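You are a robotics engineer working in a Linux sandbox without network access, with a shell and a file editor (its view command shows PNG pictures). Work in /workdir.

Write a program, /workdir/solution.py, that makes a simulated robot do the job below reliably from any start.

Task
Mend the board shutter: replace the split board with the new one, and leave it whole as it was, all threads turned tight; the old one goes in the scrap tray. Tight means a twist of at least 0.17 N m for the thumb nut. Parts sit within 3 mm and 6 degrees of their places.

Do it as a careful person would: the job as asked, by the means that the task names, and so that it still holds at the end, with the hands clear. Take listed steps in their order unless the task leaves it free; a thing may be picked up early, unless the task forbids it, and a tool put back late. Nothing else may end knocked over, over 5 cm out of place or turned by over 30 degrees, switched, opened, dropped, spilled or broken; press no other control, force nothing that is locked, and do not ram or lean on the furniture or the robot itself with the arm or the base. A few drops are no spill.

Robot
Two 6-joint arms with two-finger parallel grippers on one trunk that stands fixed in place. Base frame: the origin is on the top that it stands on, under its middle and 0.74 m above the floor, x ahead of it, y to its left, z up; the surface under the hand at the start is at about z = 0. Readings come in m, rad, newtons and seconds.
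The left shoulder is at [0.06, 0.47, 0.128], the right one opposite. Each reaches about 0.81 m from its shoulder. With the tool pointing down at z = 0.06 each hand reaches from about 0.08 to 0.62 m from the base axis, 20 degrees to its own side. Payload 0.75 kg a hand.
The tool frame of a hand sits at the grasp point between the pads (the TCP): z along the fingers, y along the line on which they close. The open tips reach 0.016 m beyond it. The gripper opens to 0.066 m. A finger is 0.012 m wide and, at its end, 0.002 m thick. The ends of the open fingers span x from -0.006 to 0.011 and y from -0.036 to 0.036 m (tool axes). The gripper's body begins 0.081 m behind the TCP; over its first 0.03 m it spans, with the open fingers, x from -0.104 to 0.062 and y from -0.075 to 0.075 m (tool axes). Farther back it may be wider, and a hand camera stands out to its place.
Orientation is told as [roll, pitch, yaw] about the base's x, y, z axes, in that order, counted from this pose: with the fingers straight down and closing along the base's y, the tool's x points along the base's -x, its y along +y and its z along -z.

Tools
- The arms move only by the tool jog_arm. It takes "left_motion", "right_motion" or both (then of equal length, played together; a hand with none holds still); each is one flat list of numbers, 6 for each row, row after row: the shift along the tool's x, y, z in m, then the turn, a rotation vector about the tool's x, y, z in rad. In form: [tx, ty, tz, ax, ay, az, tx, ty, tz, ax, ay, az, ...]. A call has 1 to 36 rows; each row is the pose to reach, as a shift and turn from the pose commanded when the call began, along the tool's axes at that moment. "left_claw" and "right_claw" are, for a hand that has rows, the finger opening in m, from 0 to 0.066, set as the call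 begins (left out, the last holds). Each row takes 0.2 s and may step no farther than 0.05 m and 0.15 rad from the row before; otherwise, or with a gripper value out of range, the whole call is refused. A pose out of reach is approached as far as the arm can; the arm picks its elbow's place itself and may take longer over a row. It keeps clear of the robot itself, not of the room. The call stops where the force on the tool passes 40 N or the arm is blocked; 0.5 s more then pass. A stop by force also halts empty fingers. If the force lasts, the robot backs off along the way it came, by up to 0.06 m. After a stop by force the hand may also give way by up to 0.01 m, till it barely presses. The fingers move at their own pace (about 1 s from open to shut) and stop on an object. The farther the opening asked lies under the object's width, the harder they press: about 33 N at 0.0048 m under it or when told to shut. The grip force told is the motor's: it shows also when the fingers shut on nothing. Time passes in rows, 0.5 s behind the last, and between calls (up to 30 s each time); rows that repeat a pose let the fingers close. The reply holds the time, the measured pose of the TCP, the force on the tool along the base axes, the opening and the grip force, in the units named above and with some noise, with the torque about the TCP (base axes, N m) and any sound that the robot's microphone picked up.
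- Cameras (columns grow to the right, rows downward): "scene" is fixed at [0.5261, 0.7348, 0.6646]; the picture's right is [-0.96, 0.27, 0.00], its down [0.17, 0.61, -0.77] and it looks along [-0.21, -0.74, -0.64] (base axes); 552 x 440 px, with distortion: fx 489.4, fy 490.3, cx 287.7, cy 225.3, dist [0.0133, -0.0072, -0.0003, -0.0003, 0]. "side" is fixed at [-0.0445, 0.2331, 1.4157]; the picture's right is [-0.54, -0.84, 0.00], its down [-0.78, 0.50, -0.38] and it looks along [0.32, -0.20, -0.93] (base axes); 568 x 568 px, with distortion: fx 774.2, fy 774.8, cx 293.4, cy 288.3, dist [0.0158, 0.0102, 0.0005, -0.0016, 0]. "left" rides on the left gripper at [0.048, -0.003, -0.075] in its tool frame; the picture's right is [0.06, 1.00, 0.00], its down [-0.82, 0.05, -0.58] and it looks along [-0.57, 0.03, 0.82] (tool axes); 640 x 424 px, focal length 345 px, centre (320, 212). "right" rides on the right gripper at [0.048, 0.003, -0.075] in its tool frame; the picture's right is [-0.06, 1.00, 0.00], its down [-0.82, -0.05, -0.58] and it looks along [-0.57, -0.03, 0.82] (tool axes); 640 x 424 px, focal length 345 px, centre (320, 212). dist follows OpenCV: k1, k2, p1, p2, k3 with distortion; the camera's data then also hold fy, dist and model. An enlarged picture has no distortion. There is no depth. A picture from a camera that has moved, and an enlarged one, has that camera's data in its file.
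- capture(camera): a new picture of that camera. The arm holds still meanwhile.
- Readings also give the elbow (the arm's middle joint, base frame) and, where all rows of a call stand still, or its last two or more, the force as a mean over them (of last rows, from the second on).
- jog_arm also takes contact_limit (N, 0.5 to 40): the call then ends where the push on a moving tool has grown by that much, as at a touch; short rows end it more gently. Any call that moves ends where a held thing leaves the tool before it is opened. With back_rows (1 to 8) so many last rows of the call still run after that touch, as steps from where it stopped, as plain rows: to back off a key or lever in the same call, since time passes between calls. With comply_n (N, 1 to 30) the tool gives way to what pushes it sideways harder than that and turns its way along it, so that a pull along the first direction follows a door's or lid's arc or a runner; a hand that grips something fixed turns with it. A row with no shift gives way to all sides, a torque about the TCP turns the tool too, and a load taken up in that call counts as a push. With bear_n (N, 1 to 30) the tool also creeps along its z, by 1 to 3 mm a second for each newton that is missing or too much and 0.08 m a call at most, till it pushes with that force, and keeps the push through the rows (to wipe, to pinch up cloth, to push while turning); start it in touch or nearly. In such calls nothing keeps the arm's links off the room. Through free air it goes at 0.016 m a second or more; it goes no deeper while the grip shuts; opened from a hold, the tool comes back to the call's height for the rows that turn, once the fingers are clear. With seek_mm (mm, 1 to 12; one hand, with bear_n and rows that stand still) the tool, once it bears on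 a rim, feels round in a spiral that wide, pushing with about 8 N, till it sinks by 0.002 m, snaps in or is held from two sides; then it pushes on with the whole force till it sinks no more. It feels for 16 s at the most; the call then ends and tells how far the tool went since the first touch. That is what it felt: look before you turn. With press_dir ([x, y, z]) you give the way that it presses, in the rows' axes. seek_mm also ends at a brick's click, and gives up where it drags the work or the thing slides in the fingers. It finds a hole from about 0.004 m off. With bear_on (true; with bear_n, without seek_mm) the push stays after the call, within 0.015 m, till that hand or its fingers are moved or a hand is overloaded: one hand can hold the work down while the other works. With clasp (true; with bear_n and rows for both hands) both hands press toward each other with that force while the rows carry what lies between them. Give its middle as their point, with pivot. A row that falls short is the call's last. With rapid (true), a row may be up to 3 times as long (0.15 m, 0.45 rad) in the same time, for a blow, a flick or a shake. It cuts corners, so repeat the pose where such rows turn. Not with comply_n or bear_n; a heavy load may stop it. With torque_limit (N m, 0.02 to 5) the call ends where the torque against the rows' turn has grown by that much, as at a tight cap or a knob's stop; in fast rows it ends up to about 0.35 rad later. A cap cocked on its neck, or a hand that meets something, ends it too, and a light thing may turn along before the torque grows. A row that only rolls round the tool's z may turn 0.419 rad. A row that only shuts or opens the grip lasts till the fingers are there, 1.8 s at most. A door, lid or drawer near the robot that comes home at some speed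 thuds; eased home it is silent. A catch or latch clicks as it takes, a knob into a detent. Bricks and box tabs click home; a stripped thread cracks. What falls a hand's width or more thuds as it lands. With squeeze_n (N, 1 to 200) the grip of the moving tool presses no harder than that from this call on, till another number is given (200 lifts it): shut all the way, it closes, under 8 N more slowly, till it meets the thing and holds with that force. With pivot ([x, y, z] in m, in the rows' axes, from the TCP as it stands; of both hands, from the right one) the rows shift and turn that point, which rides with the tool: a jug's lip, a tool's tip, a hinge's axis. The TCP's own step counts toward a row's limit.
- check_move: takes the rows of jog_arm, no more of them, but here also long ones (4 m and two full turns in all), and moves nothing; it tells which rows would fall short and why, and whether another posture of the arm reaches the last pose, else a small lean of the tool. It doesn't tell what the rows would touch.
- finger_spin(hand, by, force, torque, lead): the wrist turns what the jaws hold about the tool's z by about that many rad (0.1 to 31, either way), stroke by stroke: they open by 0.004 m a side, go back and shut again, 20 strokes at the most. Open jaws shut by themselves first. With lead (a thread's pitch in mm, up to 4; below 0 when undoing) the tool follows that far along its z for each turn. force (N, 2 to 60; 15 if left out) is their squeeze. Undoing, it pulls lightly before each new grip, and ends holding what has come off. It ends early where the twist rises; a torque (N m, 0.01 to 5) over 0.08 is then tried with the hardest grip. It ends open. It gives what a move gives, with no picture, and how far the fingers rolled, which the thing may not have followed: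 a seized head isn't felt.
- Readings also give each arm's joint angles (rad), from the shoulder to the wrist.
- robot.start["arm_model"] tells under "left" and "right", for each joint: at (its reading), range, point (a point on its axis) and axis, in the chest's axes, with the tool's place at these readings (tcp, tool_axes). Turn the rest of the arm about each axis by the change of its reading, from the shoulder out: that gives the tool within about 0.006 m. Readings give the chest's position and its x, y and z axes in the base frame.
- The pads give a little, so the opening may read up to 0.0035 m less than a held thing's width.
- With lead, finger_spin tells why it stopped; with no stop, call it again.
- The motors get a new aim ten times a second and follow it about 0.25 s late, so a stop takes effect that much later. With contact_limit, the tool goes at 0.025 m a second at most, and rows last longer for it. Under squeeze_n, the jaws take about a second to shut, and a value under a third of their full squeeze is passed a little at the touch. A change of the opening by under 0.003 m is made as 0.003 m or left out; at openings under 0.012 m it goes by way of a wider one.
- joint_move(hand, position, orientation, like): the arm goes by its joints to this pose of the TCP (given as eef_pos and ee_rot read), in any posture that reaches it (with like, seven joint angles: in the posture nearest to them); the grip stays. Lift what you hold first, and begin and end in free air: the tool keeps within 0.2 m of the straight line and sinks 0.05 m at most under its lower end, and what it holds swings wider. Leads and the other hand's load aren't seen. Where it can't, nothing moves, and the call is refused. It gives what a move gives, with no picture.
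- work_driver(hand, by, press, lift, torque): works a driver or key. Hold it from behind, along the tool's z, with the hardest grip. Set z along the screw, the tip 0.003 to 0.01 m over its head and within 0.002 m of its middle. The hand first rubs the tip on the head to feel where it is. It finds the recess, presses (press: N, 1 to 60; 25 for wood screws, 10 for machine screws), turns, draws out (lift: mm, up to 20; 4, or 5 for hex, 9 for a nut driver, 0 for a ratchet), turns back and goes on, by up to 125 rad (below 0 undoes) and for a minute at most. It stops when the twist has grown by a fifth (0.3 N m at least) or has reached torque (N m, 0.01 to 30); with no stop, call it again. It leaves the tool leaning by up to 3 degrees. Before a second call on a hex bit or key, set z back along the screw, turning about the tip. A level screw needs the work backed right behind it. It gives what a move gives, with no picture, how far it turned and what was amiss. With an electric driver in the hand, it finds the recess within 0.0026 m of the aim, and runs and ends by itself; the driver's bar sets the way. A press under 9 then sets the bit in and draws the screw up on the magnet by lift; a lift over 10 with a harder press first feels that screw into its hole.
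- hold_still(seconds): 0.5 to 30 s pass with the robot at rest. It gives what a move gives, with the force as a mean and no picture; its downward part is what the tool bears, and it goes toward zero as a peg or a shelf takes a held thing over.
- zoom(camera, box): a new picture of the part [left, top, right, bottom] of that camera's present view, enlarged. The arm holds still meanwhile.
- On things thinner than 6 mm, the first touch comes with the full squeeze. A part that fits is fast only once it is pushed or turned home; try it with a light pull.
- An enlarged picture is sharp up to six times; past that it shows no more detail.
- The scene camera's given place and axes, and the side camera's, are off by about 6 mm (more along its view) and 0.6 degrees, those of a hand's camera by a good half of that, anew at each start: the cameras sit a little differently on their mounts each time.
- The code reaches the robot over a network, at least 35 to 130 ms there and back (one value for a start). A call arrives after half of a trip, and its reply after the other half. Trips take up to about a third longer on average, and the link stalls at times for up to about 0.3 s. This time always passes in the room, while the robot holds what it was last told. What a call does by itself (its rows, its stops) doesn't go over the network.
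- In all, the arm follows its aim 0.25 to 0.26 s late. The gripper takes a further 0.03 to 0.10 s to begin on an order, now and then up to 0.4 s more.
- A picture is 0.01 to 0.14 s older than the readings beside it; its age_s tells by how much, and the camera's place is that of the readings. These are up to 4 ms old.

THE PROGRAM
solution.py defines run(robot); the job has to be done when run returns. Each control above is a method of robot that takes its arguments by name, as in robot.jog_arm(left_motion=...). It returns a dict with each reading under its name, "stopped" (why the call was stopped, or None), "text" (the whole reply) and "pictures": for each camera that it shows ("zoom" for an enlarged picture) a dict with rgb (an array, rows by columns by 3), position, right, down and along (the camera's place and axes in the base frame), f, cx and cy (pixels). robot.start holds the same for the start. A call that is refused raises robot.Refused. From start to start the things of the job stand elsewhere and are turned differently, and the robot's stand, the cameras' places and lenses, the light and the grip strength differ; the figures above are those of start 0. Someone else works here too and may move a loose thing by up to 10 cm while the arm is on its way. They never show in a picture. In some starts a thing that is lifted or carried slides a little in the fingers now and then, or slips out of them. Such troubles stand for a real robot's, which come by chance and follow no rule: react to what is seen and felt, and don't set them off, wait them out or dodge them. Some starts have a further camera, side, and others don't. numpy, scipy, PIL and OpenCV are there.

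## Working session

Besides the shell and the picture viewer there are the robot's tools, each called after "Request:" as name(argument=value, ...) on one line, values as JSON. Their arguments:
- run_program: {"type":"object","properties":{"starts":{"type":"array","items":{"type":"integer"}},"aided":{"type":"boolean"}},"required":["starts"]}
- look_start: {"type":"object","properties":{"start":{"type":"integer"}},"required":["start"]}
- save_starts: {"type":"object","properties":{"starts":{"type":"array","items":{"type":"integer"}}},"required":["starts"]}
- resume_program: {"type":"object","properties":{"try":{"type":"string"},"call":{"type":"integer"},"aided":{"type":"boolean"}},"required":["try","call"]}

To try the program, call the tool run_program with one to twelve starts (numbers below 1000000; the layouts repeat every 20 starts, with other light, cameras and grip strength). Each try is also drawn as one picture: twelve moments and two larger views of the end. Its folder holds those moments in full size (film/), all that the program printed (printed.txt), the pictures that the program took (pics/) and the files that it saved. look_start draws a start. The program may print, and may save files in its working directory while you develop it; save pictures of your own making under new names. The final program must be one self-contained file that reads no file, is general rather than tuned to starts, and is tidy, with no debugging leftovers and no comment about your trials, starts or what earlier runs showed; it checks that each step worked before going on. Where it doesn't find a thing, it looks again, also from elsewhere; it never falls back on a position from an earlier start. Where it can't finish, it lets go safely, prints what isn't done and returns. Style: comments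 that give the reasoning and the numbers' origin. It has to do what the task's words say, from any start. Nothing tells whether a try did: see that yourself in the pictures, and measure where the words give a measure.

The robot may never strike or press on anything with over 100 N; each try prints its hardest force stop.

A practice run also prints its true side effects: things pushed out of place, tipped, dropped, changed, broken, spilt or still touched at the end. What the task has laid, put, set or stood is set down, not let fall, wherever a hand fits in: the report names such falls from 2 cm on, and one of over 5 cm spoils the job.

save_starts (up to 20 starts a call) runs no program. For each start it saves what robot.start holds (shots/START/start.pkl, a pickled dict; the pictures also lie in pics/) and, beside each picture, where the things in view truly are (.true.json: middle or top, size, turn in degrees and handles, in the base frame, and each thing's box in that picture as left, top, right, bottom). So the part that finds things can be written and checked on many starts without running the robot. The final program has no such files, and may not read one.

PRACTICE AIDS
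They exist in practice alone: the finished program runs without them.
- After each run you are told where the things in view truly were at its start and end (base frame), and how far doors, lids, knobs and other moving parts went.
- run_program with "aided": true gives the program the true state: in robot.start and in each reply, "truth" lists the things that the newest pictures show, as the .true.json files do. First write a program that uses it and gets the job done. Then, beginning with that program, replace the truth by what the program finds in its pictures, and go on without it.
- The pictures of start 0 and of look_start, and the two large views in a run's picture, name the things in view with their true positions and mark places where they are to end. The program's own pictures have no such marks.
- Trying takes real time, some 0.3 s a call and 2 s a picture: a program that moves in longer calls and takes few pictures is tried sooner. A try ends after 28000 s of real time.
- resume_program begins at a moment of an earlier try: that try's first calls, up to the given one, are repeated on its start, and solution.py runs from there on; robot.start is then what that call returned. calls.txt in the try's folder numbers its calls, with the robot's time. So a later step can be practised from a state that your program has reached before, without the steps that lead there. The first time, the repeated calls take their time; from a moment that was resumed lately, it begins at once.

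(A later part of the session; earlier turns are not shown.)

Request:
run_program(starts=[0], aided=true)

```text
start 0: the program ran to its end; ended at 12 s after 16 calls; force stops 0; side effects: none; picture: runs/002_start0/film.png
truly, at the start (base frame, m): new board middle [0.471, -0.275, 0.031], turned -90.0 degrees; strap hinge middle [0.289, 0.05, 0.053], turned -90.0 degrees; strap hinge middle [0.289, -0.16, 0.053], turned -90.0 degrees; thumb nut middle [0.229, 0.05, 0.056], turned -90.0 degrees; thumb nut middle [0.371, 0.05, 0.056], turned -90.0 degrees; thumb nut middle [0.229, -0.16, 0.056], turned -90.0 degrees; thumb nut middle [0.371, -0.16, 0.056], turned -90.0 degrees; split board middle [0.3, -0.055, 0.037], turned -90.0 degrees; scrap top [0.47, 0.18, 0.016], turned -90.0 degrees; board shutter middle [0.3, -0.055, 0.036], turned -90.0 degrees; repair jig board middle [0.346, -0.055, 0.012], turned -90.0 degrees; scrap tray middle [0.47, 0.18, 0.027], turned -90.0 degrees; nut dish middle [0.3, -0.365, 0.019], turned -90.0 degrees; leaflet middle [0.631, -0.045, 0.133], turned -90.0 degrees
truly, at the end (base frame, m): new board middle [0.471, -0.275, 0.031], turned -90.0 degrees; strap hinge middle [0.289, 0.05, 0.053], turned -90.0 degrees; strap hinge middle [0.289, -0.16, 0.053], turned -90.0 degrees; thumb nut middle [0.229, 0.05, 0.056], turned -90.0 degrees; thumb nut middle [0.371, 0.05, 0.056], turned -90.0 degrees; thumb nut middle [0.229, -0.16, 0.056], turned -90.0 degrees; thumb nut middle [0.371, -0.16, 0.056], turned -90.0 degrees; split board middle [0.3, -0.055, 0.037], turned -90.0 degrees; scrap top [0.47, 0.18, 0.016], turned -90.0 degrees; board shutter middle [0.3, -0.055, 0.036], turned -90.0 degrees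; repair jig board middle [0.346, -0.055, 0.012], turned -90.0 degrees; leaflet middle [0.631, -0.045, 0.133], turned -90.0 degrees; scrap tray middle [0.47, 0.18, 0.027], turned -90.0 degrees; nut dish middle [0.3, -0.365, 0.019], turned -90.0 degrees
, -0.0001, 0.1278]
chest axes: [[1.0, 0.0, 0.0], [0.0, 1.0, 0.0], [0.0, 0.0, 1.0]] []
taken ['right']
time: 8.8
left_eef_pos: [0.2489, 0.299, 0.2505]
left_ee_rot: [-0.004, -0.003, 0.002]
left_wrist_force: [0.4, -1.5, 1.0]
left_ft_torque: [0.04, -0.04, 0.04]
left_finger_gap: 0.0659
left_grip_force: 0.2
left_joint angles: [0.735, -0.346, 0.0, 1.85, 0.002, 1.634, 0.737]
left_elbow: [0.0259, 0.5001, 0.4311]
right_eef_pos: [0.2268, -0.1619, 0.1002]
right_ee_rot: [-0.003, -0.003, -0.003]
right_wrist_force: [-2.1, -2.0, -0.9]
right_ft_torque: [-0.09, -0.01, -0.04]
right_finger_gap: 0.0659
right_grip_force: 0.0
right_joint angles: [1.077, 0.059, 0.0, 1.936, -0.003, 1.147, 1.082]
right_elbow: [0.097, -0.4019, 0.424]
right joints allow a turn about the tool's z of: [1.92, -4.014]
chest position: [0.0001, -0.0001, 0.1278]
chest axes: [[1.0, 0.0, 0.0], [0.0, 1.0, 0.0], [0.0, 0.0, 1.0]] []
taken ['right']
time: 10.2
left_eef_pos: [0.2489, 0.2991, 0.2505]
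left_ee_rot: [-0.003, -0.002, 0.002]
left_wrist_force: [1.3, -1.4, 0.4]
left_ft_torque: [0.03, 0.01, 0.02]
left_finger_gap: 0.0659
left_grip_force: 0.1
left_joint angles: [0.735, -0.346, 0.0, 1.85, 0.002, 1.634, 0.737]
left_elbow: [0.0261, 0.4999, 0.43]
right_eef_pos: [0.3278, -0.1617, 0.0988]
right_ee_rot: [0.0, 0.0, -0.003]
right_wrist_force: [-2.8, -1.9, -0.6]
right_ft_torque: [0.03, 0.01, 0.0]
right_finger_gap: 0.0659
right_grip_force: 0.1
right_joint angles: [0.855, 0.237, 0.0, 1.7, 0.002, 1.206, 0.859]
right_elbow: [0.144, -0.3731, 0.406]
right joints allow a turn about the tool's z of: [2.094, -3.84]
chest position: [0.0001, -0.0001, 0.1278]
chest axes: [[1.0, 0.0, 0.0], [0.0, 1.0, 0.0], [0.0, 0.0, 1.0]] []
taken ['right']
time: 12.3
left_eef_pos: [0.2488, 0.299, 0.2503]
left_ee_rot: [-0.003, -0.002, 0.002]
left_wrist_force: [1.1, -1.0, 0.2]
left_ft_torque: [0.03, -0.01, 0.01]
left_finger_gap: 0.0659
left_grip_force: 0.1
left_joint angles: [0.735, -0.346, 0.0, 1.852, 0.002, 1.634, 0.737]
left_elbow: [0.026, 0.5008, 0.4299]
right_eef_pos: [0.3582, -0.0519, 0.2482]
right_ee_rot: [-0.005, -0.599, 0.007]
right_wrist_force: [-2.5, -3.6, -1.5]
right_ft_torque: [0.04, 0.02, 0.05]
right_finger_gap: 0.0659
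right_grip_force: 0.1
right_joint angles: [1.152, 0.351, 0.0, 1.141, -0.548, 1.408, 1.169]
right_elbow: [0.1241, -0.3251, 0.3892]
right joints allow a turn about the tool's z of: [1.745, -4.189]
chest position: [0.0001, -0.0001, 0.1278]
chest axes: [[1.0, 0.0, 0.0], [0.0, 1.0, 0.0], [0.0, 0.0, 1.0]] []
taken ['right']
```

```bash
cd /workdir; ls -R runs/002_start0 | head -80; cat runs/002_start0/calls.txt; head -c 3000 runs/002_start0/printed.txt
```

```text
runs/002_start0:
calls.txt
film
film.png
pics
printed.txt
solution.py

runs/002_start0/film:
00_0s.png
01_0s.png
02_7s.png
03_7s.png
04_7s.png
05_7s.png
06_12s.png
07_12s.png
08_12s.png
09_12s.png
10_12s.png
11_12s.png

runs/002_start0/pics:
000_left.json
000_left.png
000_right.json
000_right.png
000_scene.json
000_scene.png
000_side.json
000_side.png
003_side.json
003_side.png
004_zoom.json
004_zoom.png
005_zoom.json
005_zoom.png
006_zoom.json
006_zoom.png
009_right.json
009_right.png
011_right.json
011_right.png
013_right.json
013_right.png
015_right.json
015_right.png
018_right.json
018_right.png
1 2.2 s jog_arm
2 4.1 s jog_arm
3 4.2 s capture
4 4.2 s zoom
5 4.3 s zoom
6 4.4 s zoom
7 6.5 s jog_arm
8 6.6 s capture
9 7.7 s jog_arm
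10 7.8 s capture
11 8.8 s jog_arm
12 8.8 s capture
13 10.2 s jog_arm
14 10.2 s capture
15 12.3 s jog_arm
16 12.3 s capture
time: 2.2
left_eef_pos: [0.2499, 0.2977, 0.2514]
left_ee_rot: [-0.005, -0.005, 0.002]
left_wrist_force: [1.7, -1.5, 1.4]
left_ft_torque: [-0.04, -0.08, 0.02]
left_finger_gap: 0.0659
left_grip_force: 0.1
left_joint angles: [0.737, -0.342, 0.0, 1.843, 0.0, 1.632, 0.738]
left_elbow: [0.027, 0.4999, 0.4308]
right_eef_pos: [0.2903, -0.2022, 0.3145]
right_ee_rot: [-0.016, 0.014, 0.003]
right_wrist_force: [0.3, -0.2, 0.5]
right_ft_torque: [-0.01, 0.02, 0.01]
right_finger_gap: 0.0659
right_grip_force: 0.0
right_joint angles: [0.86, 0.037, 0.0, 1.234, 0.002, 1.89, 0.855]
right_elbow: [0.1059, -0.4159, 0.4261]
left joints allow a turn about the tool's z of: [3.665, -2.269]
chest position: [0.0001, -0.0001, 0.1278]
chest axes: [[1.0, 0.0, 0.0], [0.0, 1.0, 0.0], [0.0, 0.0, 1.0]] []
time: 4.1
left_eef_pos: [0.2491, 0.2986, 0.2508]
left_ee_rot: [-0.004, -0.003, 0.002]
left_wrist_force: [0.9, -2.2, 1.5]
left_ft_torque: [0.05, -0.02, 0.03]
left_finger_gap: 0.0659
left_grip_force: 0.1
left_joint angles: [0.737, -0.344, 0.0, 1.848, 0.002, 1.634, 0.737]
left_elbow: [0.027, 0.4999, 0.4308]
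right_eef_pos: [0.2477, -0.3481, 0.2491]
right_ee_rot: [0.005, -0.002, 0.0]
right_wrist_force: [1.3, 2.1, 1.0]
right_ft_torque: [-0.05, 0.0, -0.04]
right_finger_gap: 0.0659
right_grip_force: 0.1
right_joint angles: [0.572, -0.447, 0.0, 1.936, 0.003, 1.649, 0.571]
right_elbow: [-0.0039, -0.5109, 0.4239]
right joints allow a turn about the tool's z of: [2.443, -3.491]
chest position: [0.0001, -0.0001, 0.1278]
chest axes: [[1.0, 0.0, 0.0], [0.0, 1.0, 0.0], [0.0, 0.0, 1.0]] []
taken ['side']
2.19 times; it has an f, cx and cy of its own ['zoom']
2.70 times; it has an f, cx and cy of its own ['zoom']
3.25 times; it has an f, cx and cy of its own ['zoom']
time: 6.5
left_eef_pos: [0.249, 0.2988, 0.2506]
left_ee_rot: [-0.004, -0.003, 0.002]
left_wrist_force: [0.6, -1.8, 0.6]
left_ft_torque: [0.04, 0.0, 0.05]
left_finger_gap: 0.0659
left_grip_force: 0.0
left_joint angles: [0.735, -0.344, 0.0, 1.85, 0.002, 1.634, 0.737]
left_elbow: [0.0259, 0.5001, 0.4311]
right_eef_pos: [0.248, -0.1629, 0.1597]
right_ee_rot: [-0.002, 0.002, -0.003]
right_wrist_force: [-1.0, -2.1, -0.6]
right_ft_torque: [-0.06, 0.05, 0.04]
right_finger_gap: 0.0659
right_grip_force: 0.0
right_joint angles: [1.021, 0.028, 0.0, 1.766, 0.002, 1.349, 1.025]
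right_elbow: [0.0949, -0.4122, 0.4262]
right joints allow a turn about the tool's z of: [1.92, -4.014]
chest position: [0.0001, -0.0001, 0.1278]
chest axes: [[1.0, 0.0, 0.0], [0.0, 1.0, 0.0], [0.0, 0.0, 1.0]] []
taken ['right']
time: 7.7
left_eef_pos: [0.249, 0.2989, 0.2506]
left_ee_rot: [-0.004, -0.003, 0.002]
left_wrist_force: [0.3, -1.4, 1.0]
left_ft_torque: [0.04, -0.03, 0.03]
left_finger_gap: 0.0659
left_grip_force: 0.0
left_joint angles: [0.735, -0.346, 0.0, 1.85, 0.002, 1.634, 0.737]
left_elbow: [0.0259, 0.5001, 0.4311]
right_eef_pos: [0.1834, -0.1604, 0.1196]
right_ee_rot: [-0.003, -0.002, -0.003]
right_wrist_force: [0.5, 2.7, 0.7]
right_ft_torque: [0.02, 0.03, 0.03]
```

View /workdir/runs/002_start0/pics/004_zoom.png

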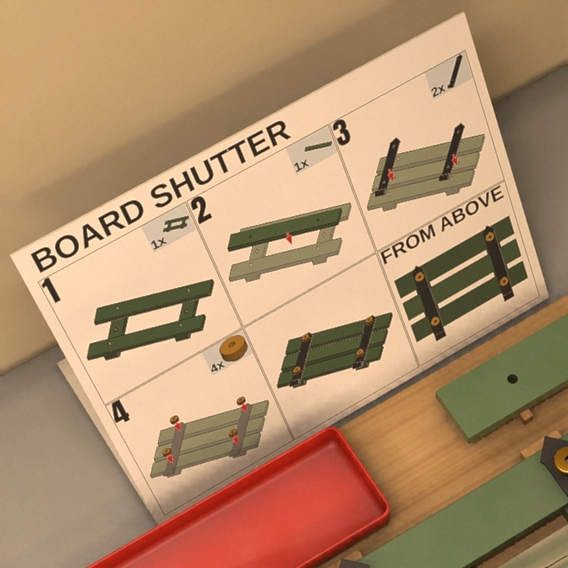

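```bash
cd /workdir; cat > mont.py <<'E'
import sys, cv2, numpy as np
def mont(files,out,n=2,scale=1):
    ims=[cv2.imread(f) if isinstance(f,str) else f for f in files]
    H=max(i.shape[0] for i in ims); W=max(i.shape[1] for i in ims)
    P=[]
    for f,i in zip(files,ims):
        p=np.zeros((H,W,3),np.uint8); p[:i.shape[0],:i.shape[1]]=i
        if isinstance(f,str): cv2.putText(p,f.split('/')[-1][:-4],(4,H-8),0,0.6,(255,255,255),2)
        P.append(p)
    while len(P)%n: P.append(np.zeros((H,W,3),np.uint8))
    m=np.vstack([np.hstack(P[i:i+n]) for i in range(0,len(P),n)])
    if scale!=1: m=cv2.resize(m,None,fx=scale,fy=scale,interpolation=cv2.INTER_AREA if scale<1 else cv2.INTER_CUBIC)
    cv2.imwrite(out,m)
if __name__=='__main__':
    mont(sys.argv[3:],'v/m.png',int(sys.argv[1]),float(sys.argv[2]))
E
cd /workdir; R=runs/002_start0/pics; python3 mont.py 3 1 $R/005_zoom.png $R/006_zoom.png $R/009_right.png $R/011_right.png $R/013_right.png $R/015_right.png
```

```text
(no output)
```

View /workdir/v/m.png

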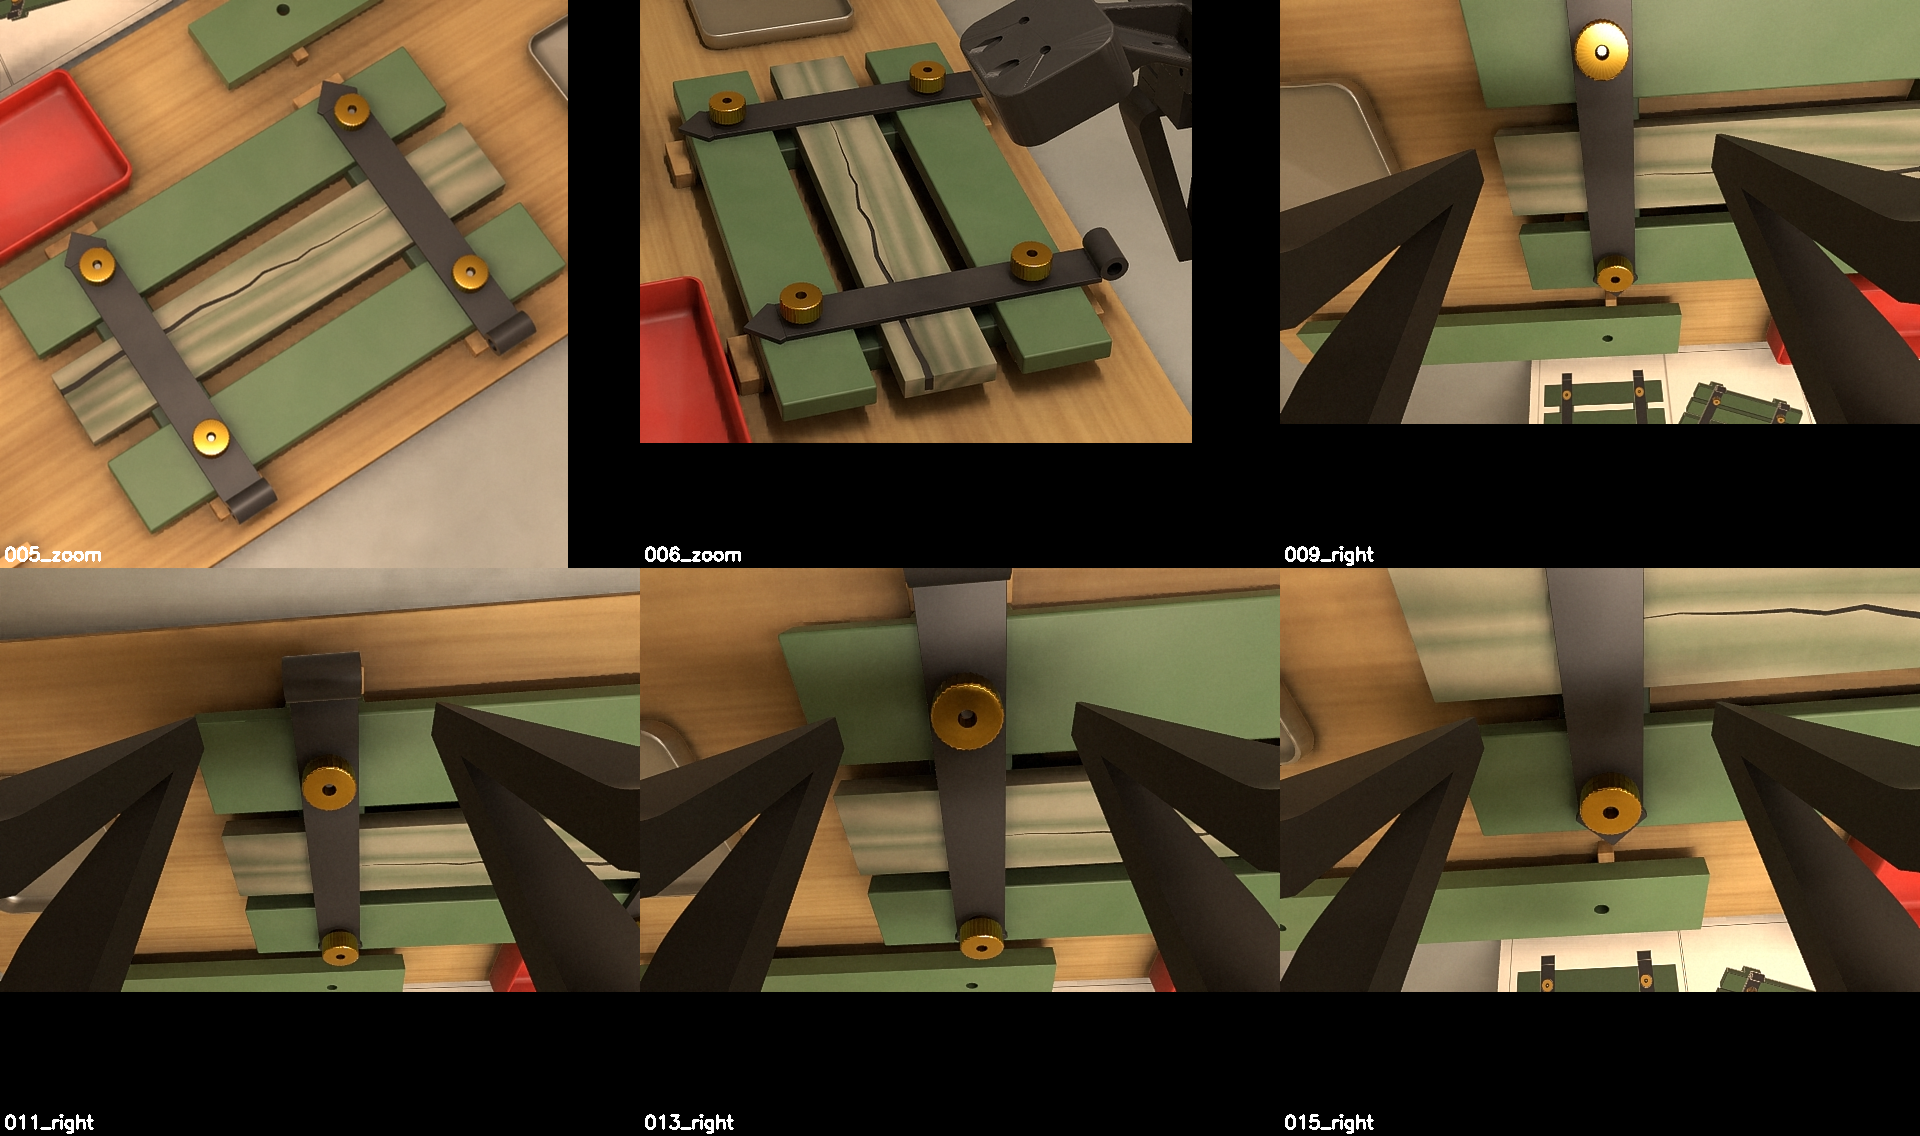

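```bash
mkdir -p /workdir/dev; cd /workdir; cat > dev/base0.py <<'E'
import numpy as np, pickle, time
from scipy.spatial.transform import Rotation as Rot
R0=np.diag([-1.,1,-1])
def pose(r,h):
    return np.array(r[h+'_eef_pos']), Rot.from_euler('xyz',r[h+'_ee_rot']).as_matrix()@R0
def ori(roll=0,pitch=0,yaw=0): return Rot.from_euler('xyz',[roll,pitch,yaw]).as_matrix()@R0
class Log:
    def __init__(s,robot):
        s.robot=robot; s.log=[('start',{},robot.start)]; s.last=dict(robot.start); s.n=0
        s.cmd={h:pose(s.last,h) for h in('left','right')}
    def call(s,name,tag='',**k):
        r=getattr(s.robot,name)(**k); s.n+=1
        s.last.update(r)
        s.log.append((name,dict(k,tag=tag,cmd=dict(s.cmd)),dict(s.last,pictures=r.get('pictures',{}))))
        return r
    def save(s):
        pickle.dump(s.log,open('log.pkl','wb'))
    def brief(s,h,tag=''):
        r=s.last; p,R=pose(r,h)
        print(s.n,tag,'t',r['time'],'p',p,'err',np.round((p-s.cmd[h][0])*1e3,1),'rot',r[h+'_ee_rot'],'F',r[h+'_wrist_force'],'T',r[h+'_ft_torque'],'gap',r[h+'_finger_gap'],r[h+'_grip_force'],r['stopped'],flush=True)
    def go(s,h,p,R,step=0.03,hold=0,tag='',**k):
        p0,Q=s.cmd[h]
        d=Q.T@(np.array(p)-p0); w=Rot.from_matrix(Q.T@R).as_rotvec()
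        n=int(max(np.linalg.norm(d)/step,np.linalg.norm(w)/0.12))+1
        rows=[np.r_[d,w]*(i+1)/n for i in range(n)]+[np.r_[d,w]]*hold
        s.cmd[h]=(np.array(p,float),R)
        if 'claw' in k: k[h+'_claw']=k.pop('claw')
        r=s.call('jog_arm',tag,**{h+'_motion':[float(x) for x in np.ravel(rows)]},**k)
        s.brief(h,tag); return r
    def cap(s,h,tag=''):
        return s.call('capture',tag,camera=h)['pictures'][h]
E
cat > dev/e1.py <<'E'
def run(robot):
    L=Log(robot)
    try:
        L.go('left',[0.25,0.33,0.25],R0)
        for h,sg in(('right',-1),('left',1)):
            yc=-0.055
            ys=yc+sg*0.105
            for p,o in [([0.2,ys,0.26],(0,0,0)),([0.2,yc,0.26],(0,0,0)),([0.2,yc,0.18],(0,0,0)),([0.2,ys,0.15],(0,0,0)),
                        ([0.229,ys,0.10],(0,0,0)),([0.26,ys,0.10],(0,0,0)),([0.229,ys,0.10],(0,0,0)),([0.229,ys+0.03,0.10],(0,0,0)),([0.229,ys,0.10],(0,0,0)),([0.229,ys-0.03,0.10],(0,0,0)),([0.229,ys,0.10],(0,0,0)),
                        ([0.229,ys,0.10],(0,0,0.3)),([0.229,ys,0.10],(0,0,0)),([0.229,ys,0.10],(0,0,-0.3)),([0.229,ys,0.10],(0,0,0)),
                        ([0.229,ys,0.10],(0,0.2,0)),([0.229,ys,0.10],(0,0,0)),([0.229,ys,0.10],(0,-0.2,0)),([0.229,ys,0.10],(0,0,0)),
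                        ([0.229,ys,0.10],(0.2,0,0)),([0.229,ys,0.10],(0,0,0)),([0.229,ys,0.10],(-0.2,0,0)),([0.229,ys,0.10],(0,0,0)),
                        ([0.371,ys,0.10],(0,0,0)),([0.371,ys,0.10],(0,0,-sg*1.57)),([0.3,ys,0.12],(0,0,-sg*1.57)),([0.3,yc,0.10],(0,0,-sg*1.57)),([0.3,yc,0.2],(0,0,-sg*1.57)),
                        ([0.3,yc,0.2],(0,0,0)),([0.3,yc,0.12],(0,0,sg*1.57)),([0.3,yc,0.12],(0,0,0))]:
                L.go(h,p,ori(*o)); L.cap(h)
            # small steps
            p=np.array([0.229,ys,0.10]); L.go(h,p,R0)
            for ax in range(3):
                for d in [1,1,1,1,1,-1,-1,-1,-1,-1,-1,-1]:
                    p=p.copy(); p[ax]+=d*0.001
                    L.go(h,p,R0,tag=f'ax{ax} {d}')
            for i in range(4):
                L.call('hold_still',seconds=1.0); L.brief(h,'still')
            for g in (0.045,0.03,0.024,0.0,0.066):
                L.go(h,p,R0,claw=g,hold=5); L.cap(h,'gap')
            L.go(h,[0.25,sg*0.35,0.25],R0)
    finally:
        L.save()
E
cat dev/base0.py dev/e1.py > solution.py
```

```text
(no output)
```

Request:
run_program(starts=[0,6])

```text
start 0: the program ran to its end; ended at 191 s after 229 calls; force stops 0; side effects: none; picture: runs/003_start0/film.png
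truly, at the start (base frame, m): new board middle [0.471, -0.275, 0.031], turned -90.0 degrees; strap hinge middle [0.289, 0.05, 0.053], turned -90.0 degrees; strap hinge middle [0.289, -0.16, 0.053], turned -90.0 degrees; thumb nut middle [0.229, 0.05, 0.056], turned -90.0 degrees; thumb nut middle [0.371, 0.05, 0.056], turned -90.0 degrees; thumb nut middle [0.229, -0.16, 0.056], turned -90.0 degrees; thumb nut middle [0.371, -0.16, 0.056], turned -90.0 degrees; split board middle [0.3, -0.055, 0.037], turned -90.0 degrees; scrap top [0.47, 0.18, 0.016], turned -90.0 degrees; board shutter middle [0.3, -0.055, 0.036], turned -90.0 degrees; repair jig board middle [0.346, -0.055, 0.012], turned -90.0 degrees; scrap tray middle [0.47, 0.18, 0.027], turned -90.0 degrees; nut dish middle [0.3, -0.365, 0.019], turned -90.0 degrees; leaflet middle [0.631, -0.045, 0.133], turned -90.0 degrees
truly, at the end (base frame, m): new board middle [0.471, -0.275, 0.031], turned -90.0 degrees; strap hinge middle [0.289, 0.05, 0.053], turned -90.0 degrees; strap hinge middle [0.289, -0.16, 0.053], turned -90.0 degrees; thumb nut middle [0.229, 0.05, 0.056], turned -90.0 degrees; thumb nut middle [0.371, 0.05, 0.056], turned -90.0 degrees; thumb nut middle [0.229, -0.16, 0.056], turned -90.0 degrees; thumb nut middle [0.371, -0.16, 0.056], turned -90.0 degrees; split board middle [0.3, -0.055, 0.037], turned -90.0 degrees; scrap top [0.47, 0.18, 0.016], turned -90.0 degrees; nut dish middle [0.3, -0.365, 0.019], turned -90.0 degrees; board shutter middle [0.3, -0.055, 0.036], turned -90.0 degrees; scrap tray middle [0.47, 0.18, 0.027], turned -90.0 degrees; repair jig board middle [0.346, -0.055, 0.012], turned -90.0 degrees
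 40.6 -0.6] rot [0.005, -0.002, 0.0] F [-0.7, 1.1, -0.7] T [0.03, 0.0, 0.01] gap 0.0659 0.0 None
209 ax2 -1 t 166.6 p [0.228  0.0881 0.1034] err [ 1.  40.1  0.4] rot [0.002, -0.003, 0.0] F [-0.5, 2.6, -0.2] T [0.03, 0.07, -0.03] gap 0.0659 0.1 None
210 ax2 -1 t 167.4 p [0.2283 0.0877 0.1035] err [ 1.3 39.7  1.5] rot [0.0, -0.005, 0.0] F [-0.6, 1.1, 0.4] T [0.04, 0.06, -0.02] gap 0.0659 0.1 None
211 ax2 -1 t 168.1 p [0.2289 0.0865 0.1034] err [ 1.9 38.5  2.4] rot [-0.006, -0.007, 0.0] F [1.9, -0.7, 0.4] T [0.0, 0.01, 0.0] gap 0.0659 0.1 None
212 ax2 -1 t 168.9 p [0.2289 0.0862 0.1033] err [ 1.9 38.2  3.3] rot [-0.006, -0.007, 0.0] F [0.2, 1.1, 0.9] T [0.04, 0.04, -0.03] gap 0.0659 0.1 None
213 ax2 -1 t 169.6 p [0.2292 0.0861 0.103 ] err [ 2.2 38.1  4. ] rot [-0.007, -0.007, 0.0] F [-0.4, 0.1, 1.0] T [0.05, 0.0, -0.05] gap 0.0659 0.0 None
214 ax2 -1 t 170.4 p [0.2292 0.0853 0.1025] err [ 2.2 37.3  4.5] rot [-0.01, -0.009, 0.0] F [-0.2, -0.7, 1.6] T [0.06, 0.06, -0.01] gap 0.0659 0.1 None
215 still t 171.9 p [0.2291 0.0855 0.1022] err [ 2.1 37.5  4.2] rot [-0.01, -0.009, 0.0] F [0.4, -0.5, 0.9] T [-0.04, 0.0, -0.04] gap 0.0659 0.0 None
216 still t 173.5 p [0.229  0.0856 0.102 ] err [ 2.  37.6  4. ] rot [-0.008, -0.009, -0.001] F [0.1, 0.5, 0.4] T [0.02, -0.01, -0.02] gap 0.0659 0.0 None
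217 still t 175.0 p [0.2289 0.0856 0.1019] err [ 1.9 37.6  3.9] rot [-0.008, -0.009, -0.001] F [0.3, 0.9, 0.8] T [-0.05, 0.0, -0.01] gap 0.0659 0.1 None
218 still t 176.6 p [0.2289 0.0857 0.1017] err [ 1.9 37.7  3.7] rot [-0.008, -0.009, -0.001] F [0.1, 0.1, 1.4] T [-0.01, 0.03, -0.02] gap 0.0659 0.1 None
219  t 178.7 p [0.2287 0.0859 0.1015] err [ 1.7 37.9  3.5] rot [-0.007, -0.007, -0.002] F [-0.9, 0.8, 0.4] T [-0.03, 0.01, -0.01] gap 0.0451 0.0 None
221  t 180.8 p [0.2285 0.0861 0.1014] err [ 1.5 38.1  3.4] rot [-0.005, -0.007, -0.002] F [0.1, 2.0, 1.4] T [-0.04, -0.03, 0.0] gap 0.03 0.1 None
223  t 182.8 p [0.2284 0.0863 0.1012] err [ 1.4 38.3  3.2] rot [-0.003, -0.007, -0.002] F [0.2, 1.0, 0.0] T [0.0, 0.0, -0.02] gap 0.0241 0.0 None
225  t 185.0 p [0.2283 0.0866 0.1001] err [ 1.3 38.6  2.1] rot [-0.003, -0.007, -0.002] F [-0.1, 0.9, 0.3] T [-0.05, 0.01, -0.02] gap 0.0 25.8 None
227  t 187.6 p [0.2282 0.087  0.1   ] err [ 1.2 39.   2. ] rot [-0.002, -0.007, -0.002] F [-1.2, 1.0, 0.7] T [-0.04, -0.02, -0.01] gap 0.0659 0.0 None
229  t 190.6 p [0.248  0.3869 0.245 ] err [-2.  36.9 -5. ] rot [-0.008, 0.009, 0.004] F [1.1, -1.8, -1.7] T [0.03, -0.05, 0.0] gap 0.0659 0.0 None

start 6: the program ran to its end; ended at 199 s after 229 calls; force stops 0; side effects: none; picture: runs/003_start6/film.png
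truly, at the start (base frame, m): new board middle [0.471, -0.275, 0.031], turned -90.0 degrees; strap hinge middle [0.289, 0.05, 0.053], turned -90.0 degrees; strap hinge middle [0.289, -0.16, 0.053], turned -90.0 degrees; thumb nut middle [0.229, 0.05, 0.056], turned -90.0 degrees; thumb nut middle [0.371, 0.05, 0.056], turned -90.0 degrees; thumb nut middle [0.229, -0.16, 0.056], turned -90.0 degrees; thumb nut middle [0.371, -0.16, 0.056], turned -90.0 degrees; split board middle [0.3, -0.055, 0.037], turned -90.0 degrees; scrap top [0.47, 0.18, 0.016], turned -90.0 degrees; board shutter middle [0.3, -0.055, 0.036], turned -90.0 degrees; repair jig board middle [0.346, -0.055, 0.012], turned -90.0 degrees; scrap tray middle [0.47, 0.18, 0.027], turned -90.0 degrees; nut dish middle [0.3, -0.365, 0.019], turned -90.0 degrees; leaflet middle [0.626, -0.055, 0.133], turned -90.0 degrees
truly, at the end (base frame, m): new board middle [0.471, -0.275, 0.031], turned -90.0 degrees; strap hinge middle [0.289, 0.05, 0.053], turned -90.0 degrees; strap hinge middle [0.289, -0.16, 0.053], turned -90.0 degrees; thumb nut middle [0.229, 0.05, 0.056], turned -90.0 degrees; thumb nut middle [0.371, 0.05, 0.056], turned -90.0 degrees; thumb nut middle [0.229, -0.16, 0.056], turned -90.0 degrees; thumb nut middle [0.371, -0.16, 0.056], turned -90.0 degrees; split board middle [0.3, -0.055, 0.037], turned -90.0 degrees; scrap top [0.47, 0.18, 0.016], turned -90.0 degrees; nut dish middle [0.3, -0.365, 0.019], turned -90.0 degrees; board shutter middle [0.3, -0.055, 0.036], turned -90.0 degrees; scrap tray middle [0.47, 0.18, 0.027], turned -90.0 degrees; repair jig board middle [0.346, -0.055, 0.012], turned -90.0 degrees
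rr [ 0.6 41.4 -1.4] rot [0.002, -0.007, 0.0] F [0.1, 2.8, -0.8] T [-0.07, 0.0, -0.02] gap 0.0659 0.1 None
209 ax2 -1 t 174.3 p [0.2277 0.0891 0.1028] err [ 0.7 41.1 -0.2] rot [0.0, -0.009, 0.0] F [0.3, 1.2, 0.2] T [0.05, 0.03, -0.02] gap 0.0659 0.1 None
210 ax2 -1 t 175.1 p [0.2277 0.0887 0.1029] err [ 0.7 40.7  0.9] rot [-0.002, -0.009, 0.0] F [-0.6, 1.6, -0.3] T [0.02, 0.04, -0.03] gap 0.0659 0.1 None
211 ax2 -1 t 175.8 p [0.2278 0.0883 0.103 ] err [ 0.8 40.3  2. ] rot [-0.004, -0.01, 0.0] F [-0.3, 1.3, -0.7] T [0.02, 0.04, -0.04] gap 0.0659 0.0 None
212 ax2 -1 t 176.7 p [0.2282 0.0875 0.1028] err [ 1.2 39.5  2.8] rot [-0.007, -0.012, 0.0] F [0.4, 1.0, 0.9] T [0.1, 0.02, -0.07] gap 0.0659 0.1 None
213 ax2 -1 t 177.4 p [0.2283 0.0872 0.1028] err [ 1.3 39.2  3.8] rot [-0.009, -0.012, 0.0] F [-0.2, 0.9, 0.2] T [0.05, 0.02, -0.06] gap 0.0659 0.1 None
214 ax2 -1 t 178.2 p [0.2285 0.0865 0.1025] err [ 1.5 38.5  4.5] rot [-0.012, -0.014, 0.0] F [-0.6, 0.8, 0.3] T [0.02, 0.04, -0.03] gap 0.0659 0.1 None
215 still t 179.8 p [0.2284 0.0865 0.1023] err [ 1.4 38.5  4.3] rot [-0.012, -0.014, -0.002] F [0.2, 0.9, 0.9] T [0.04, 0.02, 0.05] gap 0.0659 0.1 None
216 still t 181.4 p [0.2283 0.0866 0.1021] err [ 1.3 38.6  4.1] rot [-0.011, -0.014, -0.002] F [-0.4, 1.0, 0.1] T [0.01, -0.01, 0.01] gap 0.0659 0.0 None
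217 still t 183.0 p [0.2282 0.0866 0.1021] err [ 1.2 38.6  4.1] rot [-0.011, -0.014, -0.002] F [-0.2, 1.1, 1.4] T [0.06, -0.02, 0.0] gap 0.0659 0.0 None
218 still t 184.6 p [0.2281 0.0867 0.1019] err [ 1.1 38.7  3.9] rot [-0.011, -0.014, -0.002] F [-0.1, 0.7, 0.5] T [0.02, 0.03, -0.01] gap 0.0659 0.0 None
219  t 186.8 p [0.2281 0.0869 0.101 ] err [ 1.1 38.9  3. ] rot [-0.007, -0.012, -0.002] F [0.3, 2.0, 0.1] T [-0.04, 0.02, -0.04] gap 0.045 0.0 None
221  t 189.2 p [0.2273 0.0866 0.1008] err [ 0.3 38.6  2.8] rot [-0.007, -0.009, 0.0] F [0.2, 0.1, 0.5] T [0.04, 0.01, -0.01] gap 0.03 0.0 None
223  t 191.3 p [0.2271 0.0874 0.0996] err [ 0.1 39.4  1.6] rot [0.0, -0.005, 0.0] F [-0.8, 2.7, 0.2] T [-0.06, 0.02, 0.0] gap 0.0239 0.0 None
225  t 193.6 p [0.2275 0.0869 0.0995] err [ 0.5 38.9  1.5] rot [-0.004, -0.009, -0.002] F [0.3, 0.2, 0.3] T [0.04, 0.03, -0.01] gap 0.0 25.9 None
227  t 196.3 p [0.2272 0.0861 0.0994] err [ 0.2 38.1  1.4] rot [-0.007, -0.009, 0.0] F [0.5, 0.0, -0.9] T [0.04, 0.02, -0.02] gap 0.0659 0.0 None
229  t 199.4 p [0.2471 0.388  0.2441] err [-2.9 38.  -5.9] rot [-0.014, 0.005, 0.003] F [-0.3, -1.0, -1.2] T [0.03, -0.07, 0.01] gap 0.0659 0.0 None
```

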